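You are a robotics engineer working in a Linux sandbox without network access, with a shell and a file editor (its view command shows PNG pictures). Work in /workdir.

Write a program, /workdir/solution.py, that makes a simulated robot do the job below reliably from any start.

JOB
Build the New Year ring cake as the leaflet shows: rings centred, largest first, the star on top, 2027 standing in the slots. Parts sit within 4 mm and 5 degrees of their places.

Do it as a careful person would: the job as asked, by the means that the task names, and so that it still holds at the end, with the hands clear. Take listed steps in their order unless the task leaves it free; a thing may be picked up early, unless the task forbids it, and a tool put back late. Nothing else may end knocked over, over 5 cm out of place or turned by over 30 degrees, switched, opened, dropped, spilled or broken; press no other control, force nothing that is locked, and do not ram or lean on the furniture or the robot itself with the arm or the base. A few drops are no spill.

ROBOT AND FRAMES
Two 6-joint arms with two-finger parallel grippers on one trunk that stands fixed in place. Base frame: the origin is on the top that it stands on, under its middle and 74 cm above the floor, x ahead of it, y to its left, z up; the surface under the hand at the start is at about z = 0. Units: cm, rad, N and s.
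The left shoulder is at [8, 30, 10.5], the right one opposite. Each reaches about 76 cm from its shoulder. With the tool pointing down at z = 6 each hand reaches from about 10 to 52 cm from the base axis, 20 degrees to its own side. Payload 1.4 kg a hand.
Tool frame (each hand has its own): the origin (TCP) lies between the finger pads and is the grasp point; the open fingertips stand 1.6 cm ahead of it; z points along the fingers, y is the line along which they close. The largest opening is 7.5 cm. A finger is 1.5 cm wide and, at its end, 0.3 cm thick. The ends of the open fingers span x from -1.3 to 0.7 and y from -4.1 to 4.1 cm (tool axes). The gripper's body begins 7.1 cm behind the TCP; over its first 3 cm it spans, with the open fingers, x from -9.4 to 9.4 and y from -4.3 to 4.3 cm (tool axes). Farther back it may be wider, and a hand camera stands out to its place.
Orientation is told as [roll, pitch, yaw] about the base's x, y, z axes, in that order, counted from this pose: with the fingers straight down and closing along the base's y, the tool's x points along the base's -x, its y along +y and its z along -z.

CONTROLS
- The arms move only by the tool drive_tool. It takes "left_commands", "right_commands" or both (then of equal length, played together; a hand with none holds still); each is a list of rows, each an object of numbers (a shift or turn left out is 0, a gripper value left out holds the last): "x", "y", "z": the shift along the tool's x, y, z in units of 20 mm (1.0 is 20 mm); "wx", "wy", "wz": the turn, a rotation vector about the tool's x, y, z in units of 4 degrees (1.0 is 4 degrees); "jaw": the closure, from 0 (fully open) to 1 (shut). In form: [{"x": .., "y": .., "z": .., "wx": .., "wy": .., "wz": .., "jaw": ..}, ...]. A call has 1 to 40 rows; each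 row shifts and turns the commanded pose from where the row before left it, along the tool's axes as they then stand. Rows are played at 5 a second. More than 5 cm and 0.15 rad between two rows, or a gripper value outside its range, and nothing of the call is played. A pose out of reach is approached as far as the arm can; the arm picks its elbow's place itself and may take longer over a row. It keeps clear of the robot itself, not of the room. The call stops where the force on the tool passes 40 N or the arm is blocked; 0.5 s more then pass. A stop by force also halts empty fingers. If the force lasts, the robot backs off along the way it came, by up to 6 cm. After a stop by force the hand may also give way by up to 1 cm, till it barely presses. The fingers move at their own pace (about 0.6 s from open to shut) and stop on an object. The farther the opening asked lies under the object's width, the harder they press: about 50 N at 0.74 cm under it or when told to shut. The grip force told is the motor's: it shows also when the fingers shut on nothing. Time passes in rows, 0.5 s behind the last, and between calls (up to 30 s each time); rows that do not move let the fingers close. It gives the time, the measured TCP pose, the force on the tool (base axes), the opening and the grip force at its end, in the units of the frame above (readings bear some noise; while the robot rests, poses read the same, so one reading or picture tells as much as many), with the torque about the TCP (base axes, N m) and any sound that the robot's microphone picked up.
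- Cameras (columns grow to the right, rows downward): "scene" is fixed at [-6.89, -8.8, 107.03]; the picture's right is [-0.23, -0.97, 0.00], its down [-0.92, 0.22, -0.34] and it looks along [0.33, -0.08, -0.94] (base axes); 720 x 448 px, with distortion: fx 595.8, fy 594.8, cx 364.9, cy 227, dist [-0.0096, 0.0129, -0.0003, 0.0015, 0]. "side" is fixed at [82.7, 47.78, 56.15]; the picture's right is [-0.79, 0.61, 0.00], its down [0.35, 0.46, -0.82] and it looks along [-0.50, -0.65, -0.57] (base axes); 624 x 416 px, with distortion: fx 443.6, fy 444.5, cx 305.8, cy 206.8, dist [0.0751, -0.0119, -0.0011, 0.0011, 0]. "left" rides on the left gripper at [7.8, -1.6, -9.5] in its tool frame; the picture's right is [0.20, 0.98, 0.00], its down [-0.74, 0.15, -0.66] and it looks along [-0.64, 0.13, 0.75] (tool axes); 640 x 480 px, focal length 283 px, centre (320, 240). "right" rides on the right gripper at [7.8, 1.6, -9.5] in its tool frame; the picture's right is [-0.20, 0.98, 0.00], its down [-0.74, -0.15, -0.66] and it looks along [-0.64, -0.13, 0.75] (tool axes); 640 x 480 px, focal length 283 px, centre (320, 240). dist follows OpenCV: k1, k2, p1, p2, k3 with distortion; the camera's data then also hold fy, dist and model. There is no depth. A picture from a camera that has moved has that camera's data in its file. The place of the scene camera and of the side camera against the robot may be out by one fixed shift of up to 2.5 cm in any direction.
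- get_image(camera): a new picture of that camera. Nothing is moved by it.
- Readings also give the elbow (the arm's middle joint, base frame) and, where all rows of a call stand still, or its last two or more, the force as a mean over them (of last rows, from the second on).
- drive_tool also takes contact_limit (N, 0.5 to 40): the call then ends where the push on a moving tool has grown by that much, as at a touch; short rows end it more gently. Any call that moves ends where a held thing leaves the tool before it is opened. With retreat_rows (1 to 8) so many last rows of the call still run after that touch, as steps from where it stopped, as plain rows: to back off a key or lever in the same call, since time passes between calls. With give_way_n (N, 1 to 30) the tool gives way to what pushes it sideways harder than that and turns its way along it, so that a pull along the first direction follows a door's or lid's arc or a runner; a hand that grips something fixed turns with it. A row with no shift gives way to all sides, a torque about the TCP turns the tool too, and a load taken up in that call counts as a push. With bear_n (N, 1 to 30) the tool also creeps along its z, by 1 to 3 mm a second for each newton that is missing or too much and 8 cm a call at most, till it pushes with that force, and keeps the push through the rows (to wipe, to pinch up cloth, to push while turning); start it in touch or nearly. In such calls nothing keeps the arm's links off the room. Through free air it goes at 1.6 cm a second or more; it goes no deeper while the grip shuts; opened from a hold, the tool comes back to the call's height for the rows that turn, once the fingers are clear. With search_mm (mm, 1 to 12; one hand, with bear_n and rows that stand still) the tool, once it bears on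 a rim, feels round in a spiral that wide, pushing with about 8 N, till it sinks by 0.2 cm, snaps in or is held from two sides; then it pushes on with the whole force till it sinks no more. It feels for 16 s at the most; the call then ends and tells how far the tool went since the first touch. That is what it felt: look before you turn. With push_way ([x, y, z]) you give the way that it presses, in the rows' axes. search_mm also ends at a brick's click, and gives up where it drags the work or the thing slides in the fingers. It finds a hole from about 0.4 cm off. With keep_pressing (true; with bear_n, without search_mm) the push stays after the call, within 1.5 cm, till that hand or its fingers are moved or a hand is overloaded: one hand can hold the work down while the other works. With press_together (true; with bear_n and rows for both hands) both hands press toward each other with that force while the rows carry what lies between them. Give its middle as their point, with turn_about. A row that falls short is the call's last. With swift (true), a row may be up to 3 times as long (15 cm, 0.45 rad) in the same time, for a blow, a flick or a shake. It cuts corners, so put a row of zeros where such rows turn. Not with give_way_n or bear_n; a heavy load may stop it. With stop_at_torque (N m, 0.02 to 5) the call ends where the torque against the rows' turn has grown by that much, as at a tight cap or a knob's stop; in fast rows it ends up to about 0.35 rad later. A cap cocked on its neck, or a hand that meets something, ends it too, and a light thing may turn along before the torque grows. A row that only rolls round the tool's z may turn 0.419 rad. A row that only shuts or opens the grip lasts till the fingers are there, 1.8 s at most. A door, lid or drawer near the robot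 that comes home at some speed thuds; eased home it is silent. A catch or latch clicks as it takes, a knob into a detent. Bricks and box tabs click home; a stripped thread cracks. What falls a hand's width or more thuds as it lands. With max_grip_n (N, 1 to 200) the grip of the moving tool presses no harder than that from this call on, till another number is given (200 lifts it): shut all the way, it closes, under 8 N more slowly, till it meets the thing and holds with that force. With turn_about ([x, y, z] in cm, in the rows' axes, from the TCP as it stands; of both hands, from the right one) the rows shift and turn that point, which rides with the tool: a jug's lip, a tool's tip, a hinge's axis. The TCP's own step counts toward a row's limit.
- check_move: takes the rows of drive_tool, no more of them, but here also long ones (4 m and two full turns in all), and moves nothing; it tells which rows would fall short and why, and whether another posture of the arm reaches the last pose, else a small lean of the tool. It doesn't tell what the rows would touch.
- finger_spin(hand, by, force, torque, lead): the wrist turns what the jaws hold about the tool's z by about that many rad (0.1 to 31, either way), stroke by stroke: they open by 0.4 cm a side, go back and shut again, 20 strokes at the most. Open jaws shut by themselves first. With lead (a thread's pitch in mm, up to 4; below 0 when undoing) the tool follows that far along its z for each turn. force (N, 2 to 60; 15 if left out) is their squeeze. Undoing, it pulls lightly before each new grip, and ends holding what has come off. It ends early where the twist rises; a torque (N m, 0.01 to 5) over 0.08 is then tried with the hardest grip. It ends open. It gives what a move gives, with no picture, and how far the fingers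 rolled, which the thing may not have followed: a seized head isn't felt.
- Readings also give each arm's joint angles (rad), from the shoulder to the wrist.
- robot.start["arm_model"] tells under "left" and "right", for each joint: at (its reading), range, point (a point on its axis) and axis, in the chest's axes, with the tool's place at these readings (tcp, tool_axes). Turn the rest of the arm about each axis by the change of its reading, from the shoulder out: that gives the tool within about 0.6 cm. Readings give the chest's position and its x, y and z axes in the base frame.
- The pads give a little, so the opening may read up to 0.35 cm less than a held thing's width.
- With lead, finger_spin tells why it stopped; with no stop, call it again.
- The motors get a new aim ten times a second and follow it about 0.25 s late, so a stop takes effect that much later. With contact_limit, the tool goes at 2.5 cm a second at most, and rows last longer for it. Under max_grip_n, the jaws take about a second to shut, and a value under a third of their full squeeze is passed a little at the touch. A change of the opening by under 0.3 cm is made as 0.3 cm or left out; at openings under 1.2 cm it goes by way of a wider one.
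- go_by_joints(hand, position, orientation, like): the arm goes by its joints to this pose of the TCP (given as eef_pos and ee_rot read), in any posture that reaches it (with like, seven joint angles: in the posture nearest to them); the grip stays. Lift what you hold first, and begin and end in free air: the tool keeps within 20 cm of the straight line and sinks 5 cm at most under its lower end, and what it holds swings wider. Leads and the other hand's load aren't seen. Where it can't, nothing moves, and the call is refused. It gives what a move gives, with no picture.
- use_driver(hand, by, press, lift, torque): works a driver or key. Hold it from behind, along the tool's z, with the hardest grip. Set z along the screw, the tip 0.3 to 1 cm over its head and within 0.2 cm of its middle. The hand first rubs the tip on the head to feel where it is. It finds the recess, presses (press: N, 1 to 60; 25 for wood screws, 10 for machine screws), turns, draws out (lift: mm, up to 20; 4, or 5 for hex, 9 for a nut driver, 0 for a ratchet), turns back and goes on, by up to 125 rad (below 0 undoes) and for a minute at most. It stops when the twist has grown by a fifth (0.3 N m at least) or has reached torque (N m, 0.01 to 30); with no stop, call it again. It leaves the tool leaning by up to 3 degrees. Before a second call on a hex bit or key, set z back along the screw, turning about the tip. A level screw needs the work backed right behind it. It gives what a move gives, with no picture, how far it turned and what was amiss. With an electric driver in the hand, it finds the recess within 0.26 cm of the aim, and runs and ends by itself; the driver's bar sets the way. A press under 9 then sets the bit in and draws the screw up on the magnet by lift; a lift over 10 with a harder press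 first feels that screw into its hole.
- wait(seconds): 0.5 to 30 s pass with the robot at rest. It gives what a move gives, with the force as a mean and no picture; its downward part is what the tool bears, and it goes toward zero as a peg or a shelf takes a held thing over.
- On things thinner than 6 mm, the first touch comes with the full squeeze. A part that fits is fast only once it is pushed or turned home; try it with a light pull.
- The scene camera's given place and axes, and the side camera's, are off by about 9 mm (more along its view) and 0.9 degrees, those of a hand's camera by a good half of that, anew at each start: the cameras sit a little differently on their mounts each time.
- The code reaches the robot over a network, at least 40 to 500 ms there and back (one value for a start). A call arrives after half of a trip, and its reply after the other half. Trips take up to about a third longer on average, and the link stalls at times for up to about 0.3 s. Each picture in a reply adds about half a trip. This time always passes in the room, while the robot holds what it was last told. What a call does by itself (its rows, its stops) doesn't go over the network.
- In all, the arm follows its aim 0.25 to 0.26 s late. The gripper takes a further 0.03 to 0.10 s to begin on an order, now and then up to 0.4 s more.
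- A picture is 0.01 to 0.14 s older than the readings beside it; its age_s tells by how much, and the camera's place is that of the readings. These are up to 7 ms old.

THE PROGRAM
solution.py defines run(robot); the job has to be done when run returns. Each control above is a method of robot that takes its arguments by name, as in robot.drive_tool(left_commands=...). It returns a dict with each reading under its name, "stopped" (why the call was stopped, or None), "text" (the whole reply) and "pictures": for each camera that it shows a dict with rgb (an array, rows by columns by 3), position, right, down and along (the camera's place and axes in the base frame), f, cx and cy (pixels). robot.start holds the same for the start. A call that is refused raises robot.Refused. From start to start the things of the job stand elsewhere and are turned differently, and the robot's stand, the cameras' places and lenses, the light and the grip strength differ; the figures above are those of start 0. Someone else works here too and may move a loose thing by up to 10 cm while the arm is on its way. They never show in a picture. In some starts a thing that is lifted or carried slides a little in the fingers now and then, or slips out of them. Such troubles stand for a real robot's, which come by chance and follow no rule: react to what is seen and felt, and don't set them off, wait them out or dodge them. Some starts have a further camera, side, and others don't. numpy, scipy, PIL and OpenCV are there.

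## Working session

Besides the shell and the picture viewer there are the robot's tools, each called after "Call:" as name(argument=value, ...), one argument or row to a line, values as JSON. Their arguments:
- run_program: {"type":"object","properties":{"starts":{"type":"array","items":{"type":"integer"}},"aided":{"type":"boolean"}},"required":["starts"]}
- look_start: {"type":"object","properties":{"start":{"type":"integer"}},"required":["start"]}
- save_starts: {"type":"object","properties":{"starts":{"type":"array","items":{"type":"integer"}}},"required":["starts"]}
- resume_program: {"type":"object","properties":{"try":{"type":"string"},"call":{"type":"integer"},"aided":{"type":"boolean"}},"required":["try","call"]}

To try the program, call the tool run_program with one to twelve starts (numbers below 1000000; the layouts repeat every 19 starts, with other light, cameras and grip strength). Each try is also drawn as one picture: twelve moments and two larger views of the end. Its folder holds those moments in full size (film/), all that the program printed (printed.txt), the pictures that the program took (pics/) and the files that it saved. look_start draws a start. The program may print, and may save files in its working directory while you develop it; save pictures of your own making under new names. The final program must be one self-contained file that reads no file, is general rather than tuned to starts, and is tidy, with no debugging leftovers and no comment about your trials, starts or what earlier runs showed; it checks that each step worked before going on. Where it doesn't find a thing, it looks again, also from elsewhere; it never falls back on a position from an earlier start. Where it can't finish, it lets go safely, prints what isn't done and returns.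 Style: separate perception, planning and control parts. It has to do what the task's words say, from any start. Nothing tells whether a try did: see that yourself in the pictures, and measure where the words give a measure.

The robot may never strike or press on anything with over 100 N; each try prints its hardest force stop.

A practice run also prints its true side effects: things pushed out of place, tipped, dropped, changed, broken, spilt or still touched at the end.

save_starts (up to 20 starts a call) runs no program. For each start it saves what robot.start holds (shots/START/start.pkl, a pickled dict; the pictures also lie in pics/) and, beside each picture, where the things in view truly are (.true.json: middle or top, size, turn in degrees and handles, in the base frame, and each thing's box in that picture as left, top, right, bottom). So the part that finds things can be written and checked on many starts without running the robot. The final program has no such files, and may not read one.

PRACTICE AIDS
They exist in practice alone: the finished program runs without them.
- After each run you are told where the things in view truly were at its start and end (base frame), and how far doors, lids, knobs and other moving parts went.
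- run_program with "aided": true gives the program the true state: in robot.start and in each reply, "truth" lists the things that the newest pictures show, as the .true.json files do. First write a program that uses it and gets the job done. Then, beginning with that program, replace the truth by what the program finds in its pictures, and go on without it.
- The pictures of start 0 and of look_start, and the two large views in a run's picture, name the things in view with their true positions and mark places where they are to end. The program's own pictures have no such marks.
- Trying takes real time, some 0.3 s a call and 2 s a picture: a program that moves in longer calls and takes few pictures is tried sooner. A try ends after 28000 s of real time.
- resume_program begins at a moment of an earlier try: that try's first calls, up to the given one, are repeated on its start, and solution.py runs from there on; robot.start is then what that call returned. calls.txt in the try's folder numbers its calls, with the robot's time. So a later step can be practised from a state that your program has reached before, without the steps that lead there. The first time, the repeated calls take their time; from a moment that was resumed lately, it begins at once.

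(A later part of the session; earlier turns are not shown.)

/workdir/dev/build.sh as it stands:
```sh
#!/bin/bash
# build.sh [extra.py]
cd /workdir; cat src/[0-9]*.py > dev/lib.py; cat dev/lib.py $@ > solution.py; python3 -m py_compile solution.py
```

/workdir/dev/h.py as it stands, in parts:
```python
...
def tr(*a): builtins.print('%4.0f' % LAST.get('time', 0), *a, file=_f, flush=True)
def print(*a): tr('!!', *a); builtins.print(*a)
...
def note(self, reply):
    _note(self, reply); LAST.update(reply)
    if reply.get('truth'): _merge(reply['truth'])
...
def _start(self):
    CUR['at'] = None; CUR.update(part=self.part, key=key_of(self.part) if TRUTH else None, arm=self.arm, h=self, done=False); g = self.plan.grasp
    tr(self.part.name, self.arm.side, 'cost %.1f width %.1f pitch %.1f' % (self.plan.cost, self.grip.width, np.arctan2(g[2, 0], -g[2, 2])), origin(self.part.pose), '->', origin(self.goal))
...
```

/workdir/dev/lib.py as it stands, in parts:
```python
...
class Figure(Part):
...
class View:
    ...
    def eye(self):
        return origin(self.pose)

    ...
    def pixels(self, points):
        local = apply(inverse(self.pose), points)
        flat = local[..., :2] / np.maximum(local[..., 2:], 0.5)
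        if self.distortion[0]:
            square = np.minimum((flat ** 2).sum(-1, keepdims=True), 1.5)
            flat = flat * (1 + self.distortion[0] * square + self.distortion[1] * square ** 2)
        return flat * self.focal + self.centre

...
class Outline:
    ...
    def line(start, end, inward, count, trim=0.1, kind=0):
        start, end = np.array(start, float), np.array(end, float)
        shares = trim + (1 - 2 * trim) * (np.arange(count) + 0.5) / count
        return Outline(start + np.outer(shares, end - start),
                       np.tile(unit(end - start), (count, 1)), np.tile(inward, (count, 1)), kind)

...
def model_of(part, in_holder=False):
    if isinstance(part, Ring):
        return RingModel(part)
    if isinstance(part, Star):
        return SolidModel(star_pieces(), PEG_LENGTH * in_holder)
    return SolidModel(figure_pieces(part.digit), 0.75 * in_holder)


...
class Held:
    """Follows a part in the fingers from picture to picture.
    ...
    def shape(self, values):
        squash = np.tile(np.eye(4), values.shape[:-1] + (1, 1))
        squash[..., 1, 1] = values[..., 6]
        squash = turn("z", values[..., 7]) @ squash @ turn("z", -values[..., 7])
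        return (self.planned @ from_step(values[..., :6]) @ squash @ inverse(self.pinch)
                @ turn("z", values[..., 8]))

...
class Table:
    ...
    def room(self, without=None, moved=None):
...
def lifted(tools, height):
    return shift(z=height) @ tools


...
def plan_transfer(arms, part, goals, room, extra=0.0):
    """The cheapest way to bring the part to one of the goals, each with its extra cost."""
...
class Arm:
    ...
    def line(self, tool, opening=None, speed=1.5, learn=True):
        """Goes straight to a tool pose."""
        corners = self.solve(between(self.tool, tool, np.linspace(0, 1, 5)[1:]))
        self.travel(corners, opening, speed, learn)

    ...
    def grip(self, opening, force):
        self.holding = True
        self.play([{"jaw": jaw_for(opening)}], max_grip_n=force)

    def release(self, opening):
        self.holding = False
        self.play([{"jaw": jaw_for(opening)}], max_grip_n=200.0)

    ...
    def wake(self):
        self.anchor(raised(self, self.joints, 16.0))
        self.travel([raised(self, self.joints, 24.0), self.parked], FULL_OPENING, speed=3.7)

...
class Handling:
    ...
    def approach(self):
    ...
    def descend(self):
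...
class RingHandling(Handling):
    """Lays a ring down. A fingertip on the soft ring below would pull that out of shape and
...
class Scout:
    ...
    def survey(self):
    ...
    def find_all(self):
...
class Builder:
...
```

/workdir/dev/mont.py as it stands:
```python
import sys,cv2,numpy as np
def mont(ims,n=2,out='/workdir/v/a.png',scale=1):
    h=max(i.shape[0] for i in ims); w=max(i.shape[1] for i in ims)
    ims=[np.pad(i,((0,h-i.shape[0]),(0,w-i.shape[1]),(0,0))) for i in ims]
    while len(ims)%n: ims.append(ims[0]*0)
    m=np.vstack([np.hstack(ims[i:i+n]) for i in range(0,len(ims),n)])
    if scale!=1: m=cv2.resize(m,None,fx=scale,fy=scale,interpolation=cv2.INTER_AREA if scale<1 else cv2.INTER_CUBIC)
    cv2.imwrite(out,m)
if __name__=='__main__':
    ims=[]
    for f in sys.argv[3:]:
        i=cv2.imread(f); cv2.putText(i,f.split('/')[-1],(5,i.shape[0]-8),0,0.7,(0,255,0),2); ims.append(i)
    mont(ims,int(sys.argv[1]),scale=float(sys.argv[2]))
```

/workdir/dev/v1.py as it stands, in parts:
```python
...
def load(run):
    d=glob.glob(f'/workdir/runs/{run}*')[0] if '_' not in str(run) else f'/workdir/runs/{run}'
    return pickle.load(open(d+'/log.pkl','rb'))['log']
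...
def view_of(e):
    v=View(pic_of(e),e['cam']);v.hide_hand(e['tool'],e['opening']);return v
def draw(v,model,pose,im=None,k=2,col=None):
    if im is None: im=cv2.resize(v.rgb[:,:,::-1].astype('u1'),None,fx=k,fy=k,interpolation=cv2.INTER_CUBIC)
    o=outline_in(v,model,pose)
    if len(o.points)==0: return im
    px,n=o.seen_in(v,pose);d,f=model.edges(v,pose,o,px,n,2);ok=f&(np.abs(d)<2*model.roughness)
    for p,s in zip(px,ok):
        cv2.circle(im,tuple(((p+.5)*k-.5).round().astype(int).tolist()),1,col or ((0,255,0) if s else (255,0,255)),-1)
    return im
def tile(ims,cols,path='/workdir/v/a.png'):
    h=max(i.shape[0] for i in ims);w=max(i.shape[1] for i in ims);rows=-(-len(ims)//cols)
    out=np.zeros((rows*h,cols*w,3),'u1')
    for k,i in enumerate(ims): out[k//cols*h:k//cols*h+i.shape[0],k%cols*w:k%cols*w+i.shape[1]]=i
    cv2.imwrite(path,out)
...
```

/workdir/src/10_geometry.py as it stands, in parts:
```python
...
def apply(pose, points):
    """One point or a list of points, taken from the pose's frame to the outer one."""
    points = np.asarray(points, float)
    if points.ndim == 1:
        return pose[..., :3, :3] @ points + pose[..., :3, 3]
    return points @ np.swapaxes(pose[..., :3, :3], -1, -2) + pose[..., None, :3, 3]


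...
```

View /workdir/v/a.png

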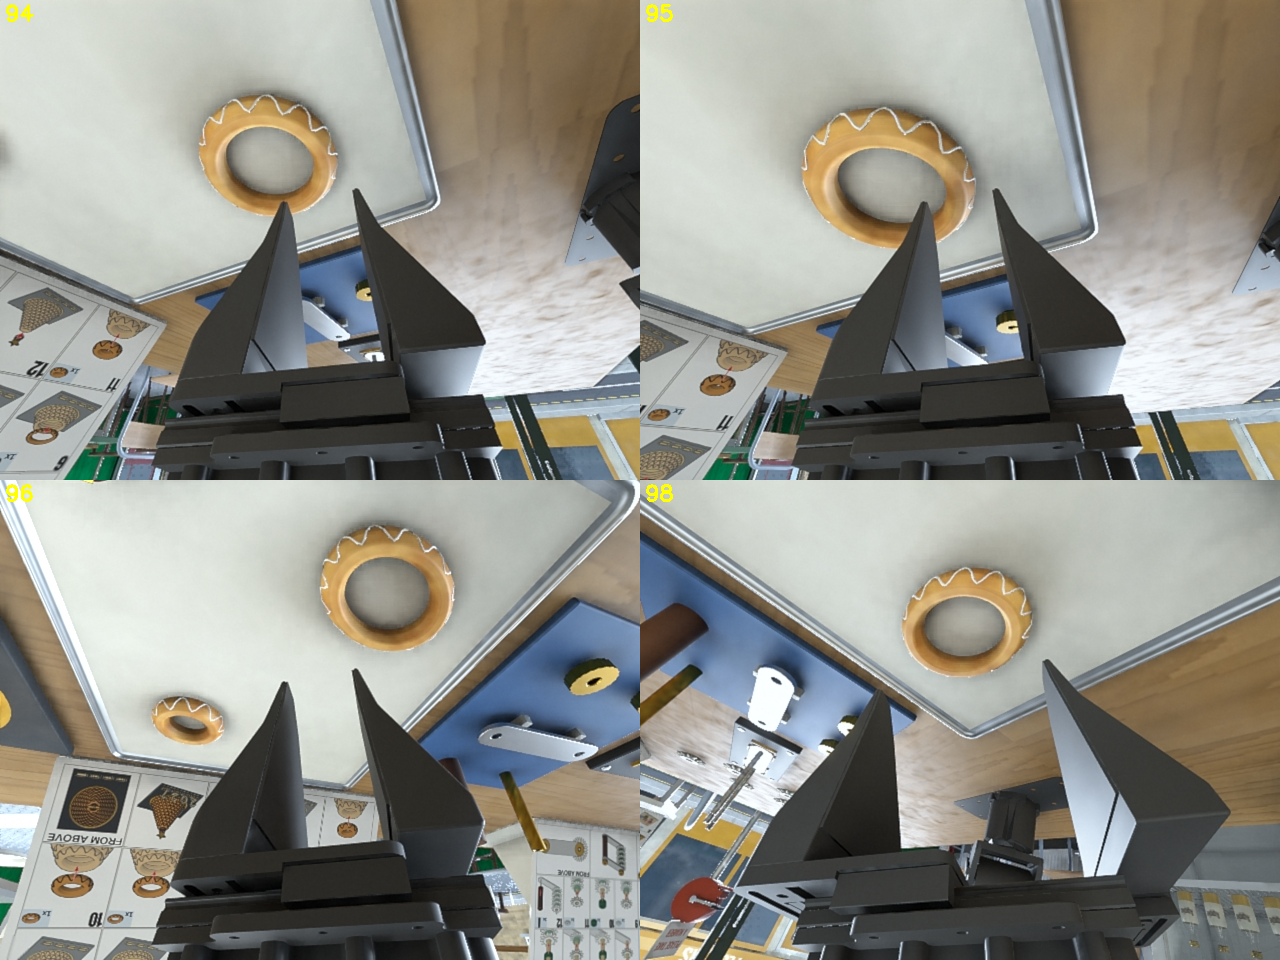

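```bash
cd /workdir; grep -nE ' (60[0-9]|61[0-1])\.[0-9]' runs/037_start9/calls.txt | cut -c1-100; cat dev/g1.py | head -60; head -40 dev/g3.py
```

```text
315:315 600.4 s drive_tool
316:316 601.6 s drive_tool
317:317 603.9 s drive_tool
318:318 605.5 s drive_tool
319:319 606.7 s drive_tool
320:320 608.5 s drive_tool
321:321 610.3 s drive_tool
# ---- experiment: grip recipes
def st(a): return '%.2f/%.0f' % (a.opening, LAST[a.side + '_grip_force'])
def build(self):
    table = self.table
    for arm in self.arms: arm.wake()
    self.survey()
    recipes = [(7.5, 2), (6.5, None), (5, None), (4, None), (7.5, 4), (6, 2)]
    for k, part in enumerate(table.rings[:8]):
        plan = plan_transfer(self.arms[:1], part, part.pose[None] @ part.symmetries, table.room(part))
        if not np.isfinite(plan.cost): continue
        if plan.arm.start_up_cost:
            plan.arm.calibrate(table); plan = plan_transfer(self.arms[:1], part, part.pose[None] @ part.symmetries, table.room(part))
        h = RingHandling(table, part, plan); _start(h); a = h.arm
        try:
            h.approach()
            for j in range(4):
                lim, fr = recipes[(k * 4 + j) % len(recipes)]
                t0 = LAST['time']; o = []
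                try:
                    a.set_opening(0, lim); o.append('%.1fs ' % (LAST['time'] - t0) + st(a))
                    if fr: a.play([{}], max_grip_n=fr); o.append('fr ' + st(a))
                    for s in (1, 1, 3, 10):
                        a.note(self.robot.wait(seconds=s)); o.append(st(a))
                    h.held = Held(part, h.grip, plan.grasp, inverse(h.start @ plan.stance) @ a.tool)
                    v = a.look(); _update(h.held, v, a.tool); s = _update(h.held, v, a.tool); o.append('squash %.2f z %.2f fit %.2f' % (h.held.squash, h.held.values[2], s))
                except Trouble as e: o.append(str(e)[-90:])
                a.set_opening(3.0)
                f = _measure_resting(a.look(), part, h.start, .4)
                tr('R', lim, fr, *o, '| after %.2f' % f.share)
            a.line(lifted(a.tool, 3))
        except Trouble as e: tr('!!', e)
    self.park()
Builder.build = build
def build(self):
    a = self.arms[1]; a.anchor(raised(a, a.joints, 16.0))
    def show(tag): tr(tag, 'aim-read', np.round(a.aim - a.readings, 3).tolist(), 'q', a.readings, '|', ' '.join(l for l in LAST['text'].split('\n') if not re.match(r'(left|right|chest|time)', l))[:400])
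    import re
    q = np.array([-0.66, 0.60, 0.75, 1.45, 1.57, -0.14])
    a.travel([q]); show('start')
    for d in (.06, .1, .13, .18, .3):
        a.travel([q + (0, 0, 0, d, 0, 0)]); show('out %.2f' % d)
        a.travel([q]); show('back')
    a.anchor(a.readings); show('anchored')
    a.anchor(a.readings); show('anchored')
    a.travel([q + (0, 0.1, -0.3, 0, 0, 0)]); show('stretch')
    a.travel([q + (0, 0.1, -0.48, 0, 0, 0)]); show('stretch')
    a.travel([q]); show('back')
    tr(LAST['text'])
Builder.build = build
```

```bash
cd /workdir; grep -h ' R ' runs/0{19,20,21,22,23}_*/trace.txt 2>/dev/null | sort -k3,4 -s | cut -c1-125 | awk 'NR%2==0' | head -50; cat > solution.py <<'E'
import numpy as np, cv2
def show(r, tag):
    print(tag, r.get('time'), r.get('right_eef_pos'), r.get('right_ft_force'), r.get('right_gripper_width'), r.get('right_grip_force'), *[(t['centre'], t['yaw'], t['tilt'], t['size']) for t in r.get('truth', []) if 'ring' in t['name'] and abs(t['centre'][0] - 29.3) < 2])
def run(robot):
    show(robot.start, 'start')
    robot.get_image(camera='right')
    show(robot.drive_tool(right_commands=[{}], max_grip_n=2.5), 'freeze')
    robot.get_image(camera='right')
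    show(robot.drive_tool(right_commands=[{'jaw': 1 - 3 / 7.5}], max_grip_n=200.0), 'open')
    robot.get_image(camera='right')
E
```

```text
(no output)
```

Call:
resume_program(
  try="037_start9",
  call=317,
  aided=true,
)

```text
start 9: the program ran to its end; ended at 608 s after 5 calls; force stops 0; side effects: rc ring6 broken; picture: runs/038_start9/film.png
truly, at the start (base frame, cm): slate cake board middle [42.9, -21.2, 1.0], turned -93.0 degrees; almond ring middle [29.4, 13.5, 1.1], turned -91.0 degrees; almond ring middle [52.7, -56.5, 1.1], turned -83.0 degrees; almond ring middle [45.6, 1.8, 1.1], turned -91.0 degrees; almond ring middle [37.8, -45.9, 1.1], turned -83.0 degrees; almond ring middle [34.2, -61.1, 1.1], turned -83.0 degrees; almond ring middle [48.7, 16.6, 1.1], turned -91.0 degrees; almond ring middle [29.4, 13.5, 1.1], turned -91.0 degrees; almond ring middle [52.7, -56.5, 1.1], turned -83.0 degrees; almond ring middle [45.6, 1.8, 1.1], turned -91.0 degrees; almond ring middle [37.8, -45.9, 1.1], turned -83.0 degrees; chocolate star topper middle [25.5, -1.4, 3.9], turned -91.0 degrees; chocolate figure two middle [22.2, -19.1, 3.7], turned -104.0 degrees; chocolate figure zero middle [19.3, -30.8, 3.7], turned -104.0 degrees; chocolate figure two middle [20.7, -24.9, 3.7], turned -104.0 degrees; chocolate figure seven middle [23.6, -13.3, 3.7], turned -104.0 degrees
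truly, at the end (base frame, cm): slate cake board middle [42.9, -21.2, 1.0], turned -93.0 degrees; almond ring middle [45.3, -21.3, 1.9], turned -152.0 degrees; almond ring middle [45.3, -21.1, 3.3], turned -53.0 degrees; almond ring middle [45.3, -21.4, 4.7], turned -121.0 degrees; almond ring middle [45.3, -21.2, 6.1], turned -39.0 degrees; almond ring middle [45.2, -21.4, 7.5], turned -9.0 degrees; almond ring middle [45.6, -21.3, 8.9], turned -83.0 degrees; almond ring middle [29.3, 13.6, 1.1], turned -90.0 degrees; almond ring middle [52.7, -56.5, 1.1], turned -83.0 degrees; almond ring middle [45.6, 1.8, 1.1], turned -91.0 degrees; almond ring middle [37.8, -45.9, 1.1], turned -83.0 degrees; chocolate star topper middle [25.5, -1.4, 3.9], turned -91.0 degrees; chocolate figure two middle [22.2, -19.1, 3.7], turned -104.0 degrees; chocolate figure zero middle [19.3, -30.8, 3.7], turned -104.0 degrees; chocolate figure two middle [20.7, -24.9, 3.7], turned -104.0 degrees; chocolate figure seven middle [23.6, -13.3, 3.7], turned -104.0 degrees
start 603.9 [25.39, 15.55, 3.44] [0.5, 3.6, 0.6] 1.25 4.8 ([29.2, 13.6, 1.1], -90.0, 0, [8.8, 8.8, 1.4])
freeze 605.8 [25.42, 15.54, 3.46] [1.5, 5.0, 1.0] 0.73 23.4 ([29.3, 13.6, 1.1], -90.0, 0, [8.8, 8.8, 1.4])
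open 607.5 [25.39, 15.56, 3.47] [1.7, 5.4, 0.5] 3.04 0.1 ([29.3, 13.6, 1.1], -90.0, 0, [8.8, 8.8, 1.4])
```

```bash
cd /workdir; grep -l 'R [0-9]' runs/*/trace.txt runs/*/printed.txt 2>/dev/null; for f in $(grep -l ' R [0-9]' runs/*/trace.txt); do grep -h ' R [0-9]' $f; done | sed 's/^ *[0-9]* //' | sort -k2,3 -s | cut -c1-120 | head -70; grep -h 'R [0-9]' runs/0[12]*/printed.txt | head -5; cat dev/g2.py | head -40
```

```text
runs/027_start1/trace.txt
runs/027_start3/trace.txt
runs/027_start9/trace.txt
R 4 None 2.7s 1.46/3 1.40/3 1.38/3 1.36/1 1.36/2 squash 0.89 z -0.01 fit 0.76 | after 0.81
R 4 None 3.4s 1.26/2 1.24/2 1.24/2 1.24/2 1.24/2 squash 0.91 z -0.14 fit 0.86 | after 0.89
R 4 None 2.9s 1.34/6 1.28/3 1.28/3 1.26/2 1.26/2 squash 0.89 z 0.19 fit 0.94 | after 0.91
R 4 None 2.7s 1.48/6 1.44/3 1.36/3 1.36/4 1.36/3 squash 0.88 z -0.01 fit 0.88 | after 0.80
R 4 None 3.5s 1.16/3 1.16/3 1.16/3 1.16/3 1.16/3 squash 0.85 z 0.15 fit 0.90 | after 0.89
R 4 None 2.9s 1.24/4 1.22/3 1.22/3 1.22/3 1.22/3 squash 0.87 z -0.53 fit 0.82 | after 0.87
R 4 None 2.1s 1.40/4 1.40/2 1.39/2 1.39/2 1.39/1 squash 0.90 z -0.01 fit 0.81 | after 0.87
R 4 None 2.2s 1.44/3 1.33/2 1.33/1 1.33/2 1.33/2 squash 0.92 z 0.15 fit 0.93 | after 0.97
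R 4 None 2.1s 1.51/4 1.33/3 1.33/4 1.35/4 1.35/3 squash 0.85 z 0.18 fit 0.88 | after 0.92
R 4 None 3.2s 1.40/3 1.38/2 1.38/2 1.38/2 1.38/2 squash 0.91 z 0.08 fit 0.82 | after 0.84
R 4 None 3.4s 1.27/3 1.25/3 1.25/2 1.25/2 1.25/2 squash 0.89 z -0.32 fit 0.85 | after 0.84
R 4 None 3.3s 1.43/3 1.40/3 1.40/2 1.40/2 1.40/2 squash 0.91 z 0.12 fit 0.88 | after 0.93
R 4 None 2.6s 1.51/5 1.38/4 1.35/3 1.35/3 1.35/3 squash 0.87 z 0.11 fit 0.88 | after 0.82
R 5 None 3.3s 1.42/3 1.40/2 1.40/2 1.40/2 1.40/2 squash 0.91 z 0.06 fit 0.80 | after 0.81
R 5 None 2.2s 1.36/4 1.22/4 1.20/3 1.20/3 1.20/3 squash 0.87 z 0.15 fit 0.83 | after 0.89
R 5 None 2.8s 1.36/5 1.24/2 1.24/4 1.22/4 1.22/4 squash 0.86 z 0.18 fit 0.93 | after 0.91
R 5 None 2.0s 1.48/5 1.36/3 1.38/4 1.38/3 1.36/3 squash 0.89 z -0.02 fit 0.85 | after 0.83
R 5 None 2.6s 1.28/5 1.12/27 1.08/4 1.08/5 1.08/5 squash 0.81 z 0.13 fit 0.90 | after 0.88
R 5 None 2.1s 1.49/3 1.40/2 1.40/2 1.33/2 1.33/2 squash 0.88 z 0.16 fit 0.75 | after 0.84
R 5 None 2.0s 1.49/4 1.39/3 1.39/2 1.37/2 1.37/2 squash 0.89 z -0.01 fit 0.82 | after 0.83
R 5 None 3.0s 1.31/3 1.30/2 1.30/2 1.30/2 1.30/2 squash 0.90 z 0.17 fit 0.92 | after 0.95
R 5 None 2.1s 1.48/5 1.31/3 1.33/4 1.33/4 1.33/3 squash 0.85 z 0.18 fit 0.89 | after 0.90
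R 5 None 3.2s 1.43/3 1.40/2 1.40/2 1.40/2 1.40/2 squash 0.92 z 0.09 fit 0.79 | after 0.61
R 5 None 2.2s 1.33/6 1.25/2 1.20/3 1.20/3 1.17/3 squash 0.85 z 0.05 fit 0.83 | after 0.84
R 5 None 2.5s 1.51/3 1.43/2 1.43/2 1.43/2 1.43/2 squash 0.92 z 0.13 fit 0.91 | after 0.91
R 5 None 3.2s 1.43/2 1.43/2 1.43/3 1.43/2 1.43/2 squash 0.89 z 0.14 fit 0.86 | after 0.78
R 6 2 2.7s 1.30/6 fr 1.24/4 1.22/2 1.22/2 1.22/2 1.22/2 squash 0.91 z 0.15 fit 0.87 | after 0.92
R 6 2 3.4s 1.24/2 fr 1.24/2 1.24/2 1.24/2 1.24/2 1.24/2 squash 0.90 z -0.18 fit 0.85 | after 0.90
R 6 2 3.2s 1.36/4 fr 1.34/2 1.32/2 1.32/2 1.32/2 1.32/2 squash 0.90 z -0.38 fit 0.87 | after 0.82
R 6 2 2.6s 1.52/4 fr 1.40/4 1.38/4 1.38/4 1.38/4 1.36/3 squash 0.86 z 0.08 fit 0.91 | after 0.90
R 6 2 2.4s 1.31/7 fr 1.26/4 1.24/3 1.24/2 1.24/2 1.24/2 squash 0.90 z -0.33 fit 0.81 | after 0.85
R 6 2 2.2s 1.46/6 fr 1.42/4 1.40/1 1.39/2 1.39/2 1.39/3 squash 0.88 z 0.05 fit 0.53 | after 0.84
R 6 2 2.4s 1.17/3 fr 0.79/3 0.77/3 0.77/2 0.77/2 0.77/2 squash 0.92 z -1.02 fit 0.95 | after 0.86
R 6 2 2.9s 1.21/4 fr 1.21/4 1.21/3 1.21/4 1.21/3 1.19/3 squash 0.87 z -0.17 fit 0.95 | after 0.92
R 6 2 3.4s 1.35/3 fr 1.33/2 1.33/2 1.33/2 1.33/2 1.33/2 squash 0.91 z -0.47 fit 0.83 | after 0.86
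R 6 2 2.8s 1.30/6 fr 1.25/3 1.22/2 1.22/2 1.22/2 1.22/2 squash 0.90 z -0.56 fit 0.83 | after 0.88
R 6 2 3.4s 1.27/2 fr 1.27/2 1.25/2 1.25/2 1.25/2 1.25/2 squash 0.90 z 0.08 fit 0.76 | after 0.88
R 6 2 2.7s 1.46/2 fr 1.43/3 1.40/2 1.40/2 1.40/3 1.40/3 squash 0.88 z 0.10 fit 0.92 | after 0.91
R 6.5 None 3.1s 1.40/3 1.36/4 1.36/3 1.32/4 1.32/3 squash 0.87 z 0.10 fit 0.75 | after 0.82
R 6.5 None 2.8s 1.28/5 1.16/4 1.16/4 1.16/4 1.16/4 squash 0.87 z 0.15 fit 0.83 | after 0.91
R 6.5 None 2.6s 1.34/6 1.26/14 1.20/5 1.20/5 1.20/4 squash 0.85 z 0.19 fit 0.89 | after 0.93
R 6.5 None 3.6s 1.20/3 1.18/3 1.18/3 1.18/3 1.18/3 squash 0.87 z 0.13 fit 0.90 | after 0.89
R 6.5 None 2.8s 1.52/3 1.40/4 1.40/3 1.40/3 1.40/3 squash 0.88 z 0.02 fit 0.93 | after 0.86
R 6.5 None 2.7s 1.40/3 1.39/2 1.33/4 1.33/2 1.33/2 squash 0.88 z 0.06 fit 0.80 | after 0.82
R 6.5 None 2.9s 1.28/3 1.26/5 1.22/3 1.21/3 1.21/3 squash 0.88 z -0.36 fit 0.81 | after 0.83
R 6.5 None 2.4s 1.33/6 1.21/2 1.19/5 1.19/4 1.19/5 squash 0.85 z 0.06 fit 0.86 | after 0.94
R 6.5 None 2.8s 0.00/8 0.00/8 0.00/8 0.00/9 0.00/8 squash 1.00 z -1.20 fit 0.94 | after 0.89
R 6.5 None 2.1s 1.51/4 1.39/3 1.39/3 1.39/3 1.39/3 squash 0.87 z 0.25 fit 0.90 | after 0.89
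R 6.5 None 2.3s 1.28/5 1.08/2 1.08/6 1.08/5 1.08/5 squash 0.78 z -0.08 fit 0.95 | after 0.80
R 6.5 None 3.3s 1.40/3 1.40/2 1.38/4 1.35/2 1.35/2 squash 0.88 z 0.05 fit 0.77 | after 0.79
R 6.5 None 3.4s 1.35/3 1.30/4 1.30/3 1.27/2 1.27/2 squash 0.89 z -0.47 fit 0.83 | after 0.85
R 6.5 None 3.2s 1.43/3 1.38/5 1.38/3 1.38/2 1.35/3 squash 0.89 z 0.11 fit 0.90 | after 0.91
R 6.5 None 3.4s 1.25/4 1.22/3 1.22/4 1.22/3 1.22/2 squash 0.88 z 0.00 fit 0.76 | after 0.87
R 6.5 None 2.8s 1.48/6 1.35/4 1.35/4 1.35/4 1.35/4 squash 0.85 z 0.10 fit 0.88 | after 0.84
R 6.5 None 3.2s 1.38/5 1.35/5 1.35/4 1.35/4 1.35/4 squash 0.85 z 0.08 fit 0.90 | after 0.89
R 7.5 2 2.0s 1.46/5 fr 1.44/4 1.40/2 1.40/2 1.40/2 1.40/2 squash 0.90 z 0.12 fit 0.78 | after 0.82
R 7.5 2 2.9s 1.30/4 fr 1.20/4 1.20/2 1.20/2 1.20/2 1.20/3 squash 0.89 z 0.14 fit 0.86 | after 0.90
R 7.5 2 2.2s 1.36/6 fr 1.32/4 1.30/3 1.30/3 1.28/3 1.28/2 squash 0.89 z 0.21 fit 0.90 | after 0.93
R 7.5 2 2.2s 1.24/6 fr 1.20/4 1.20/3 1.20/3 1.20/2 1.18/2 squash 0.87 z 0.11 fit 0.93 | after 0.89
R 7.5 2 2.4s 1.44/16 fr 1.36/4 1.36/4 1.36/4 1.36/3 1.36/3 squash 0.86 z -0.00 fit 0.91 | after 0.90
R 7.5 2 2.7s 1.33/4 fr 1.33/4 1.31/4 1.31/3 1.31/2 1.31/3 squash 0.87 z 0.14 fit 0.79 | after 0.80
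R 7.5 2 2.4s 1.30/8 fr 1.22/3 1.22/3 1.22/2 1.22/3 1.22/2 squash 0.89 z -0.34 fit 0.81 | after 0.84
R 7.5 2 2.0s 1.33/8 fr 1.21/3 1.21/4 1.21/4 1.21/4 1.22/3 squash 0.86 z 0.16 fit 0.90 | after 0.97
R 7.5 2 2.8s 0.00/7 fr 0.00/7 0.00/6 0.00/7 0.00/7 0.00/8 squash 1.00 z -1.19 fit 0.94 | after 0.92
R 7.5 2 1.8s 1.40/7 fr 1.35/4 1.33/4 1.33/3 1.33/4 1.33/3 squash 0.85 z 0.05 fit 0.92 | after 0.89
R 7.5 2 2.3s 1.26/5 fr 1.22/4 1.22/4 1.22/4 1.21/3 1.21/3 squash 0.87 z -0.09 fit 0.95 | after 0.88
R 7.5 2 2.5s 1.40/4 fr 1.38/4 1.38/3 1.38/3 1.38/3 1.35/3 squash 0.89 z 0.07 fit 0.79 | after 0.59
R 7.5 2 3.6s 1.35/5 fr 1.33/4 1.30/3 1.30/2 1.30/2 1.30/2 squash 0.89 z -0.43 fit 0.82 | after 0.85
R 7.5 2 2.1s 1.51/4 fr 1.40/4 1.38/2 1.38/3 1.38/2 1.38/2 squash 0.91 z -0.03 fit 0.89 | after 0.90
R 7.5 2 3.4s 1.22/4 fr 1.22/4 1.22/4 1.22/4 1.22/4 1.20/3 squash 0.86 z -0.01 fit 0.90 | after 0.87
from v1 import *
for run in ['025_start1','025_start3','025_start6','026_start2','026_start7','026_start9']:
    L=load(run);print(run)
    for i,e in enumerate(L):
        if 'held' in e and 'held' not in L[i-1] and e['part']<8:
            p=L[i-1]; 
            # planned pick z = hover z - 2.5
            print('  ring',e['part'],'z before %.2f after %.2f'%(e['held'][2],e['after'][2]),'tool drop from hover %.2f'%(p['tool'][2,3]-e['tool'][2,3]),'xy',origin(e['tool']-p['tool'])[:2],'open',e['opening'],'r %.0f'%length(origin(e['tool'])[:2]-(6,-30 if e['side']=='right' else 30)), 'y %.2f'%e['after'][1])
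```

```bash
cd /workdir; grep -h 'squeeze = ' runs/025_start3/solution.py runs/026_start7/solution.py | head; cat > dev/g5.py <<'E'
# ---- experiment: closing recipes
def st(a): return '%.2f/%.0f' % (a.opening, a.grip_force)
def build(self):
    table = self.table
    for arm in self.arms: arm.wake()
    self.scout.survey(); self.scout.find_all()
    for part in (table.rings[k] for k in (1, 3, 4, 6, 7)):
        plan = plan_transfer(self.arms[:1], part, part.pose[None] @ part.symmetries, table.room(part))
        if not np.isfinite(plan.cost): continue
        h = RingHandling(table, part, plan); _start(h); a = h.arm
        try:
            h.approach(); h.descend()
            for j in range(21):
                lim = (4.5, 3.8, 3.0)[j % 3]
                t0 = LAST['time']; o = []
                try:
                    a.grip(0, lim); o.append('%.1fs ' % (LAST['time'] - t0) + st(a))
                    for s in (.5, .5, 2):
                        a.note(self.robot.wait(seconds=s)); o.append(st(a))
                except Trouble as e: o.append(str(e)[-90:])
                a.release(3.0)
                tr('R', lim, part.level, *o)
            a.line(lifted(a.tool, 3))
        except Trouble as e: tr('!!', e)
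Builder.build = build
E
dev/build.sh dev/h.py dev/g5.py; cd dev; python3 - <<'E'
from v1 import *
L=load('037_start113');ims=[]
for i in (173,175,176,178,183,195):
    e=L[i];v=view_of(e);p=Figure('0',1);im=None
    if 'held' in e:
        h=Held(p,p.grips[0],np.eye(4),np.eye(4));h.planned=e['planned'];h.pinch=e['pinch']
        im=draw(v,model_of(p),e['tool']@h.shape(e['after']),k=3)[150:850,650:1400]
    else:
        pose=L[min(i+1,195)]['poses'][12];c=(v.pixels(apply(pose,p.centre))*3).astype(int)
        im=draw(v,model_of(p,True),pose,k=3);y=np.clip(c[1]-350,0,740);x=np.clip(c[0]-375,0,1170);im=im[y:y+700,x:x+750]
    ims.append(cv2.resize(im,None,fx=.7,fy=.7,interpolation=cv2.INTER_AREA))
tile(ims,3)
E
```

```text
    squeeze = 12.0
        self.squeeze = float(np.clip(2.2 * self.lever, 8.0, 10.0)) if by_wall else 3.0
    squeeze = 12.0
        self.squeeze = float(np.clip(2.2 * self.lever, 8.0, 10.0)) if by_wall else 3.0
```

View /workdir/v/a.png

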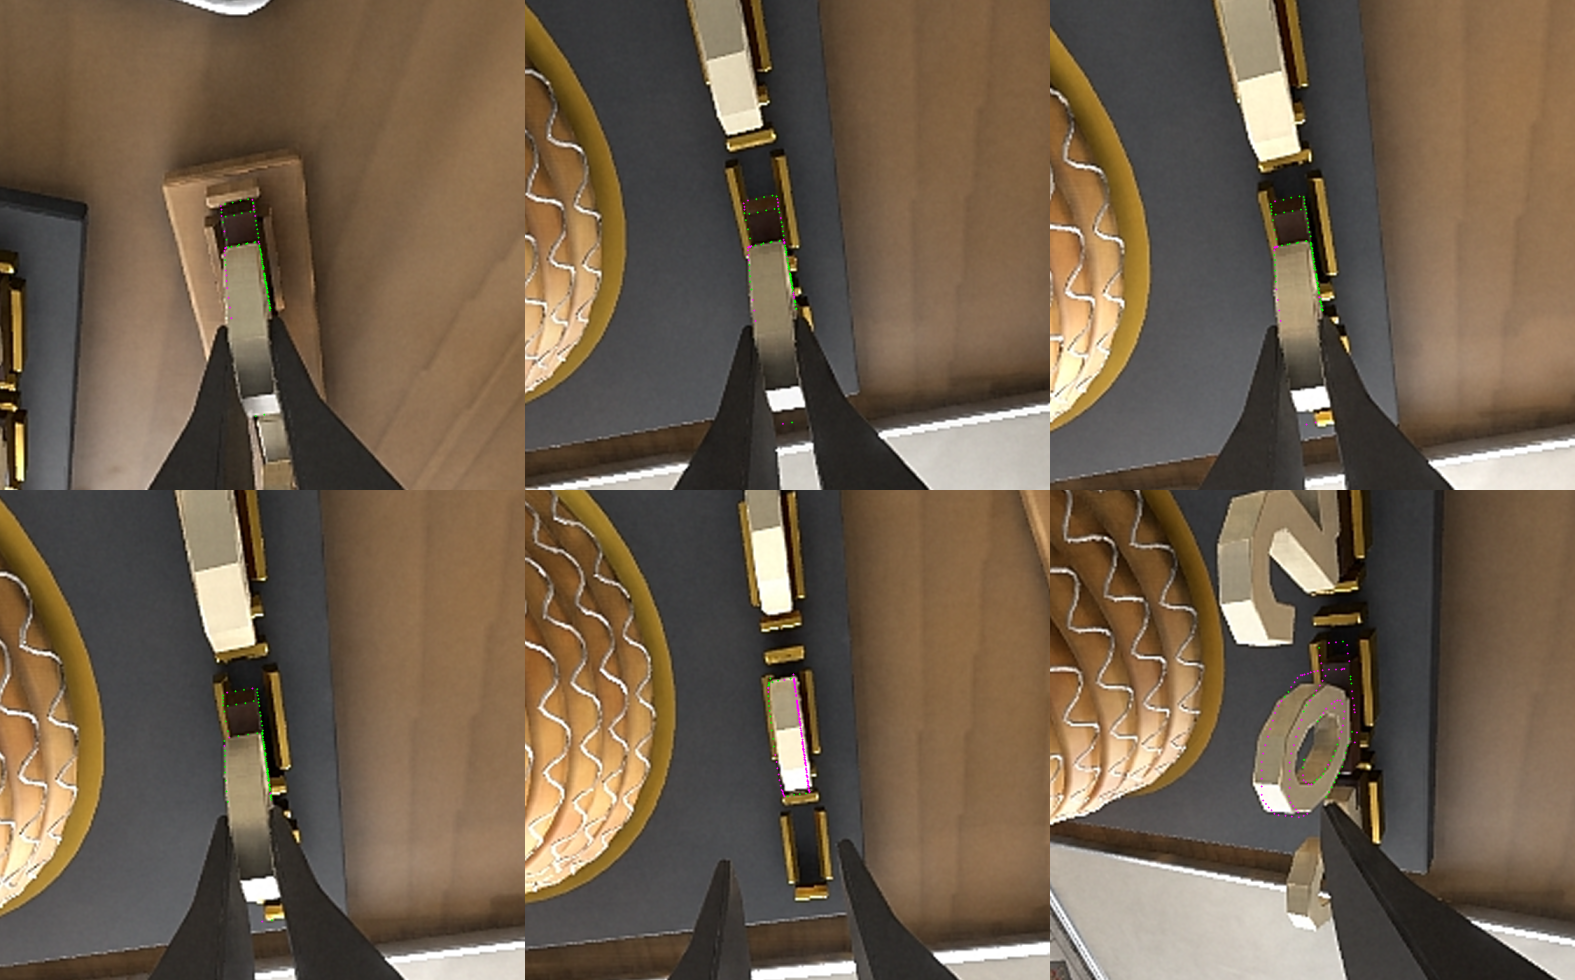

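Call:
run_program(
  starts=[9,3],
)

```text
start 9: the program ran to its end; ended at 943 s after 497 calls; force stops 0; side effects: rc ring1 broken; picture: runs/039_start9/film.png
truly, at the start (base frame, cm): slate cake board middle [42.9, -21.2, 1.0], turned -93.0 degrees; almond ring middle [29.4, 13.5, 1.1], turned -91.0 degrees; almond ring middle [52.7, -56.5, 1.1], turned -83.0 degrees; almond ring middle [45.6, 1.8, 1.1], turned -91.0 degrees; almond ring middle [37.8, -45.9, 1.1], turned -83.0 degrees; almond ring middle [34.2, -61.1, 1.1], turned -83.0 degrees; almond ring middle [48.7, 16.6, 1.1], turned -91.0 degrees; almond ring middle [29.4, 13.5, 1.1], turned -91.0 degrees; almond ring middle [52.7, -56.5, 1.1], turned -83.0 degrees; almond ring middle [45.6, 1.8, 1.1], turned -91.0 degrees; almond ring middle [37.8, -45.9, 1.1], turned -83.0 degrees; chocolate star topper middle [25.5, -1.4, 3.9], turned -91.0 degrees; chocolate figure two middle [22.2, -19.1, 3.7], turned -104.0 degrees; chocolate figure zero middle [19.3, -30.8, 3.7], turned -104.0 degrees; chocolate figure two middle [20.7, -24.9, 3.7], turned -104.0 degrees; chocolate figure seven middle [23.6, -13.3, 3.7], turned -104.0 degrees
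truly, at the end (base frame, cm): slate cake board middle [42.9, -21.2, 1.0], turned -93.0 degrees; almond ring middle [29.4, 13.5, 1.1], turned -91.0 degrees; almond ring middle [54.1, -57.7, 1.1], turned -80.0 degrees; almond ring middle [45.6, 1.9, 1.1], turned -91.0 degrees; almond ring middle [37.8, -46.8, 1.1], turned -82.0 degrees; almond ring middle [34.3, -61.1, 1.1], turned -80.0 degrees; almond ring middle [48.7, 16.6, 1.1], turned -91.0 degrees; almond ring middle [29.4, 13.6, 1.1], turned -91.0 degrees; almond ring middle [55.3, -57.2, 1.1], turned -82.0 degrees; almond ring middle [45.6, 1.9, 1.1], turned -91.0 degrees; almond ring middle [38.5, -46.6, 1.1], turned -82.0 degrees; chocolate star topper middle [25.5, -1.4, 3.9], turned -91.0 degrees; chocolate figure two middle [22.2, -19.1, 3.7], turned -104.0 degrees; chocolate figure zero middle [19.3, -30.8, 3.7], turned -104.0 degrees; chocolate figure two middle [20.7, -24.9, 3.7], turned -104.0 degrees; chocolate figure seven middle [23.6, -13.3, 3.7], turned -104.0 degrees
Not in place: the 16.0 cm ring, the 14.8 cm ring, the 13.6 cm ring, the 12.4 cm ring, the 11.2 cm ring, the 10.0 cm ring, the 8.8 cm ring, the 7.6 cm ring, the 6.4 cm ring, the 5.2 cm ring, the star, a figure 2, a figure 0, a figure 2, a figure 7.

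start 3: the program ran to its end; ended at 1000 s after 609 calls; force stops 0; side effects: rc ring3 broken; picture: runs/039_start3/film.png
truly, at the start (base frame, cm): slate cake board middle [41.5, -21.0, 1.0], turned -90.0 degrees; almond ring middle [29.1, 13.2, 1.1], turned -90.0 degrees; almond ring middle [46.2, -58.1, 1.1], turned -83.0 degrees; almond ring middle [45.5, 1.8, 1.1], turned -90.0 degrees; almond ring middle [31.3, -47.4, 1.1], turned -83.0 degrees; almond ring middle [27.6, -62.7, 1.1], turned -83.0 degrees; almond ring middle [48.4, 16.6, 1.1], turned -90.0 degrees; almond ring middle [29.1, 13.2, 1.1], turned -90.0 degrees; almond ring middle [46.2, -58.1, 1.1], turned -83.0 degrees; almond ring middle [45.5, 1.8, 1.1], turned -90.0 degrees; almond ring middle [31.3, -47.4, 1.1], turned -83.0 degrees; chocolate star topper middle [25.5, -1.8, 3.9], turned -90.0 degrees; chocolate figure two middle [19.0, -19.9, 3.7], turned -77.0 degrees; chocolate figure zero middle [21.7, -31.6, 3.7], turned -77.0 degrees; chocolate figure two middle [20.4, -25.7, 3.7], turned -77.0 degrees; chocolate figure seven middle [17.7, -14.1, 3.7], turned -77.0 degrees
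truly, at the end (base frame, cm): slate cake board middle [41.5, -21.0, 1.0], turned -90.0 degrees; almond ring middle [29.1, 13.2, 1.1], turned -90.0 degrees; almond ring middle [46.9, -58.3, 1.1], turned -82.0 degrees; almond ring middle [45.5, 1.8, 1.1], turned -90.0 degrees; almond ring middle [31.1, -47.8, 1.1], turned -78.0 degrees; almond ring middle [28.0, -62.5, 1.1], turned -82.0 degrees; almond ring middle [48.4, 16.6, 1.1], turned -90.0 degrees; almond ring middle [28.9, 13.2, 1.1], turned -91.0 degrees; almond ring middle [46.8, -58.2, 1.1], turned -81.0 degrees; almond ring middle [45.5, 1.8, 1.1], turned -90.0 degrees; almond ring middle [31.2, -47.3, 1.1], turned -78.0 degrees; chocolate star topper middle [25.5, -1.8, 3.9], turned -90.0 degrees; chocolate figure two middle [19.0, -19.9, 3.7], turned -77.0 degrees; chocolate figure zero middle [21.7, -31.6, 3.7], turned -77.0 degrees; chocolate figure two middle [20.4, -25.7, 3.7], turned -77.0 degrees; chocolate figure seven middle [17.7, -14.1, 3.7], turned -77.0 degrees
Not in place: the 16.0 cm ring, the 14.8 cm ring, the 13.6 cm ring, the 12.4 cm ring, the 11.2 cm ring, the 10.0 cm ring, the 8.8 cm ring, the 7.6 cm ring, the 6.4 cm ring, the 5.2 cm ring, the star, a figure 2, a figure 0, a figure 2, a figure 7.
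```

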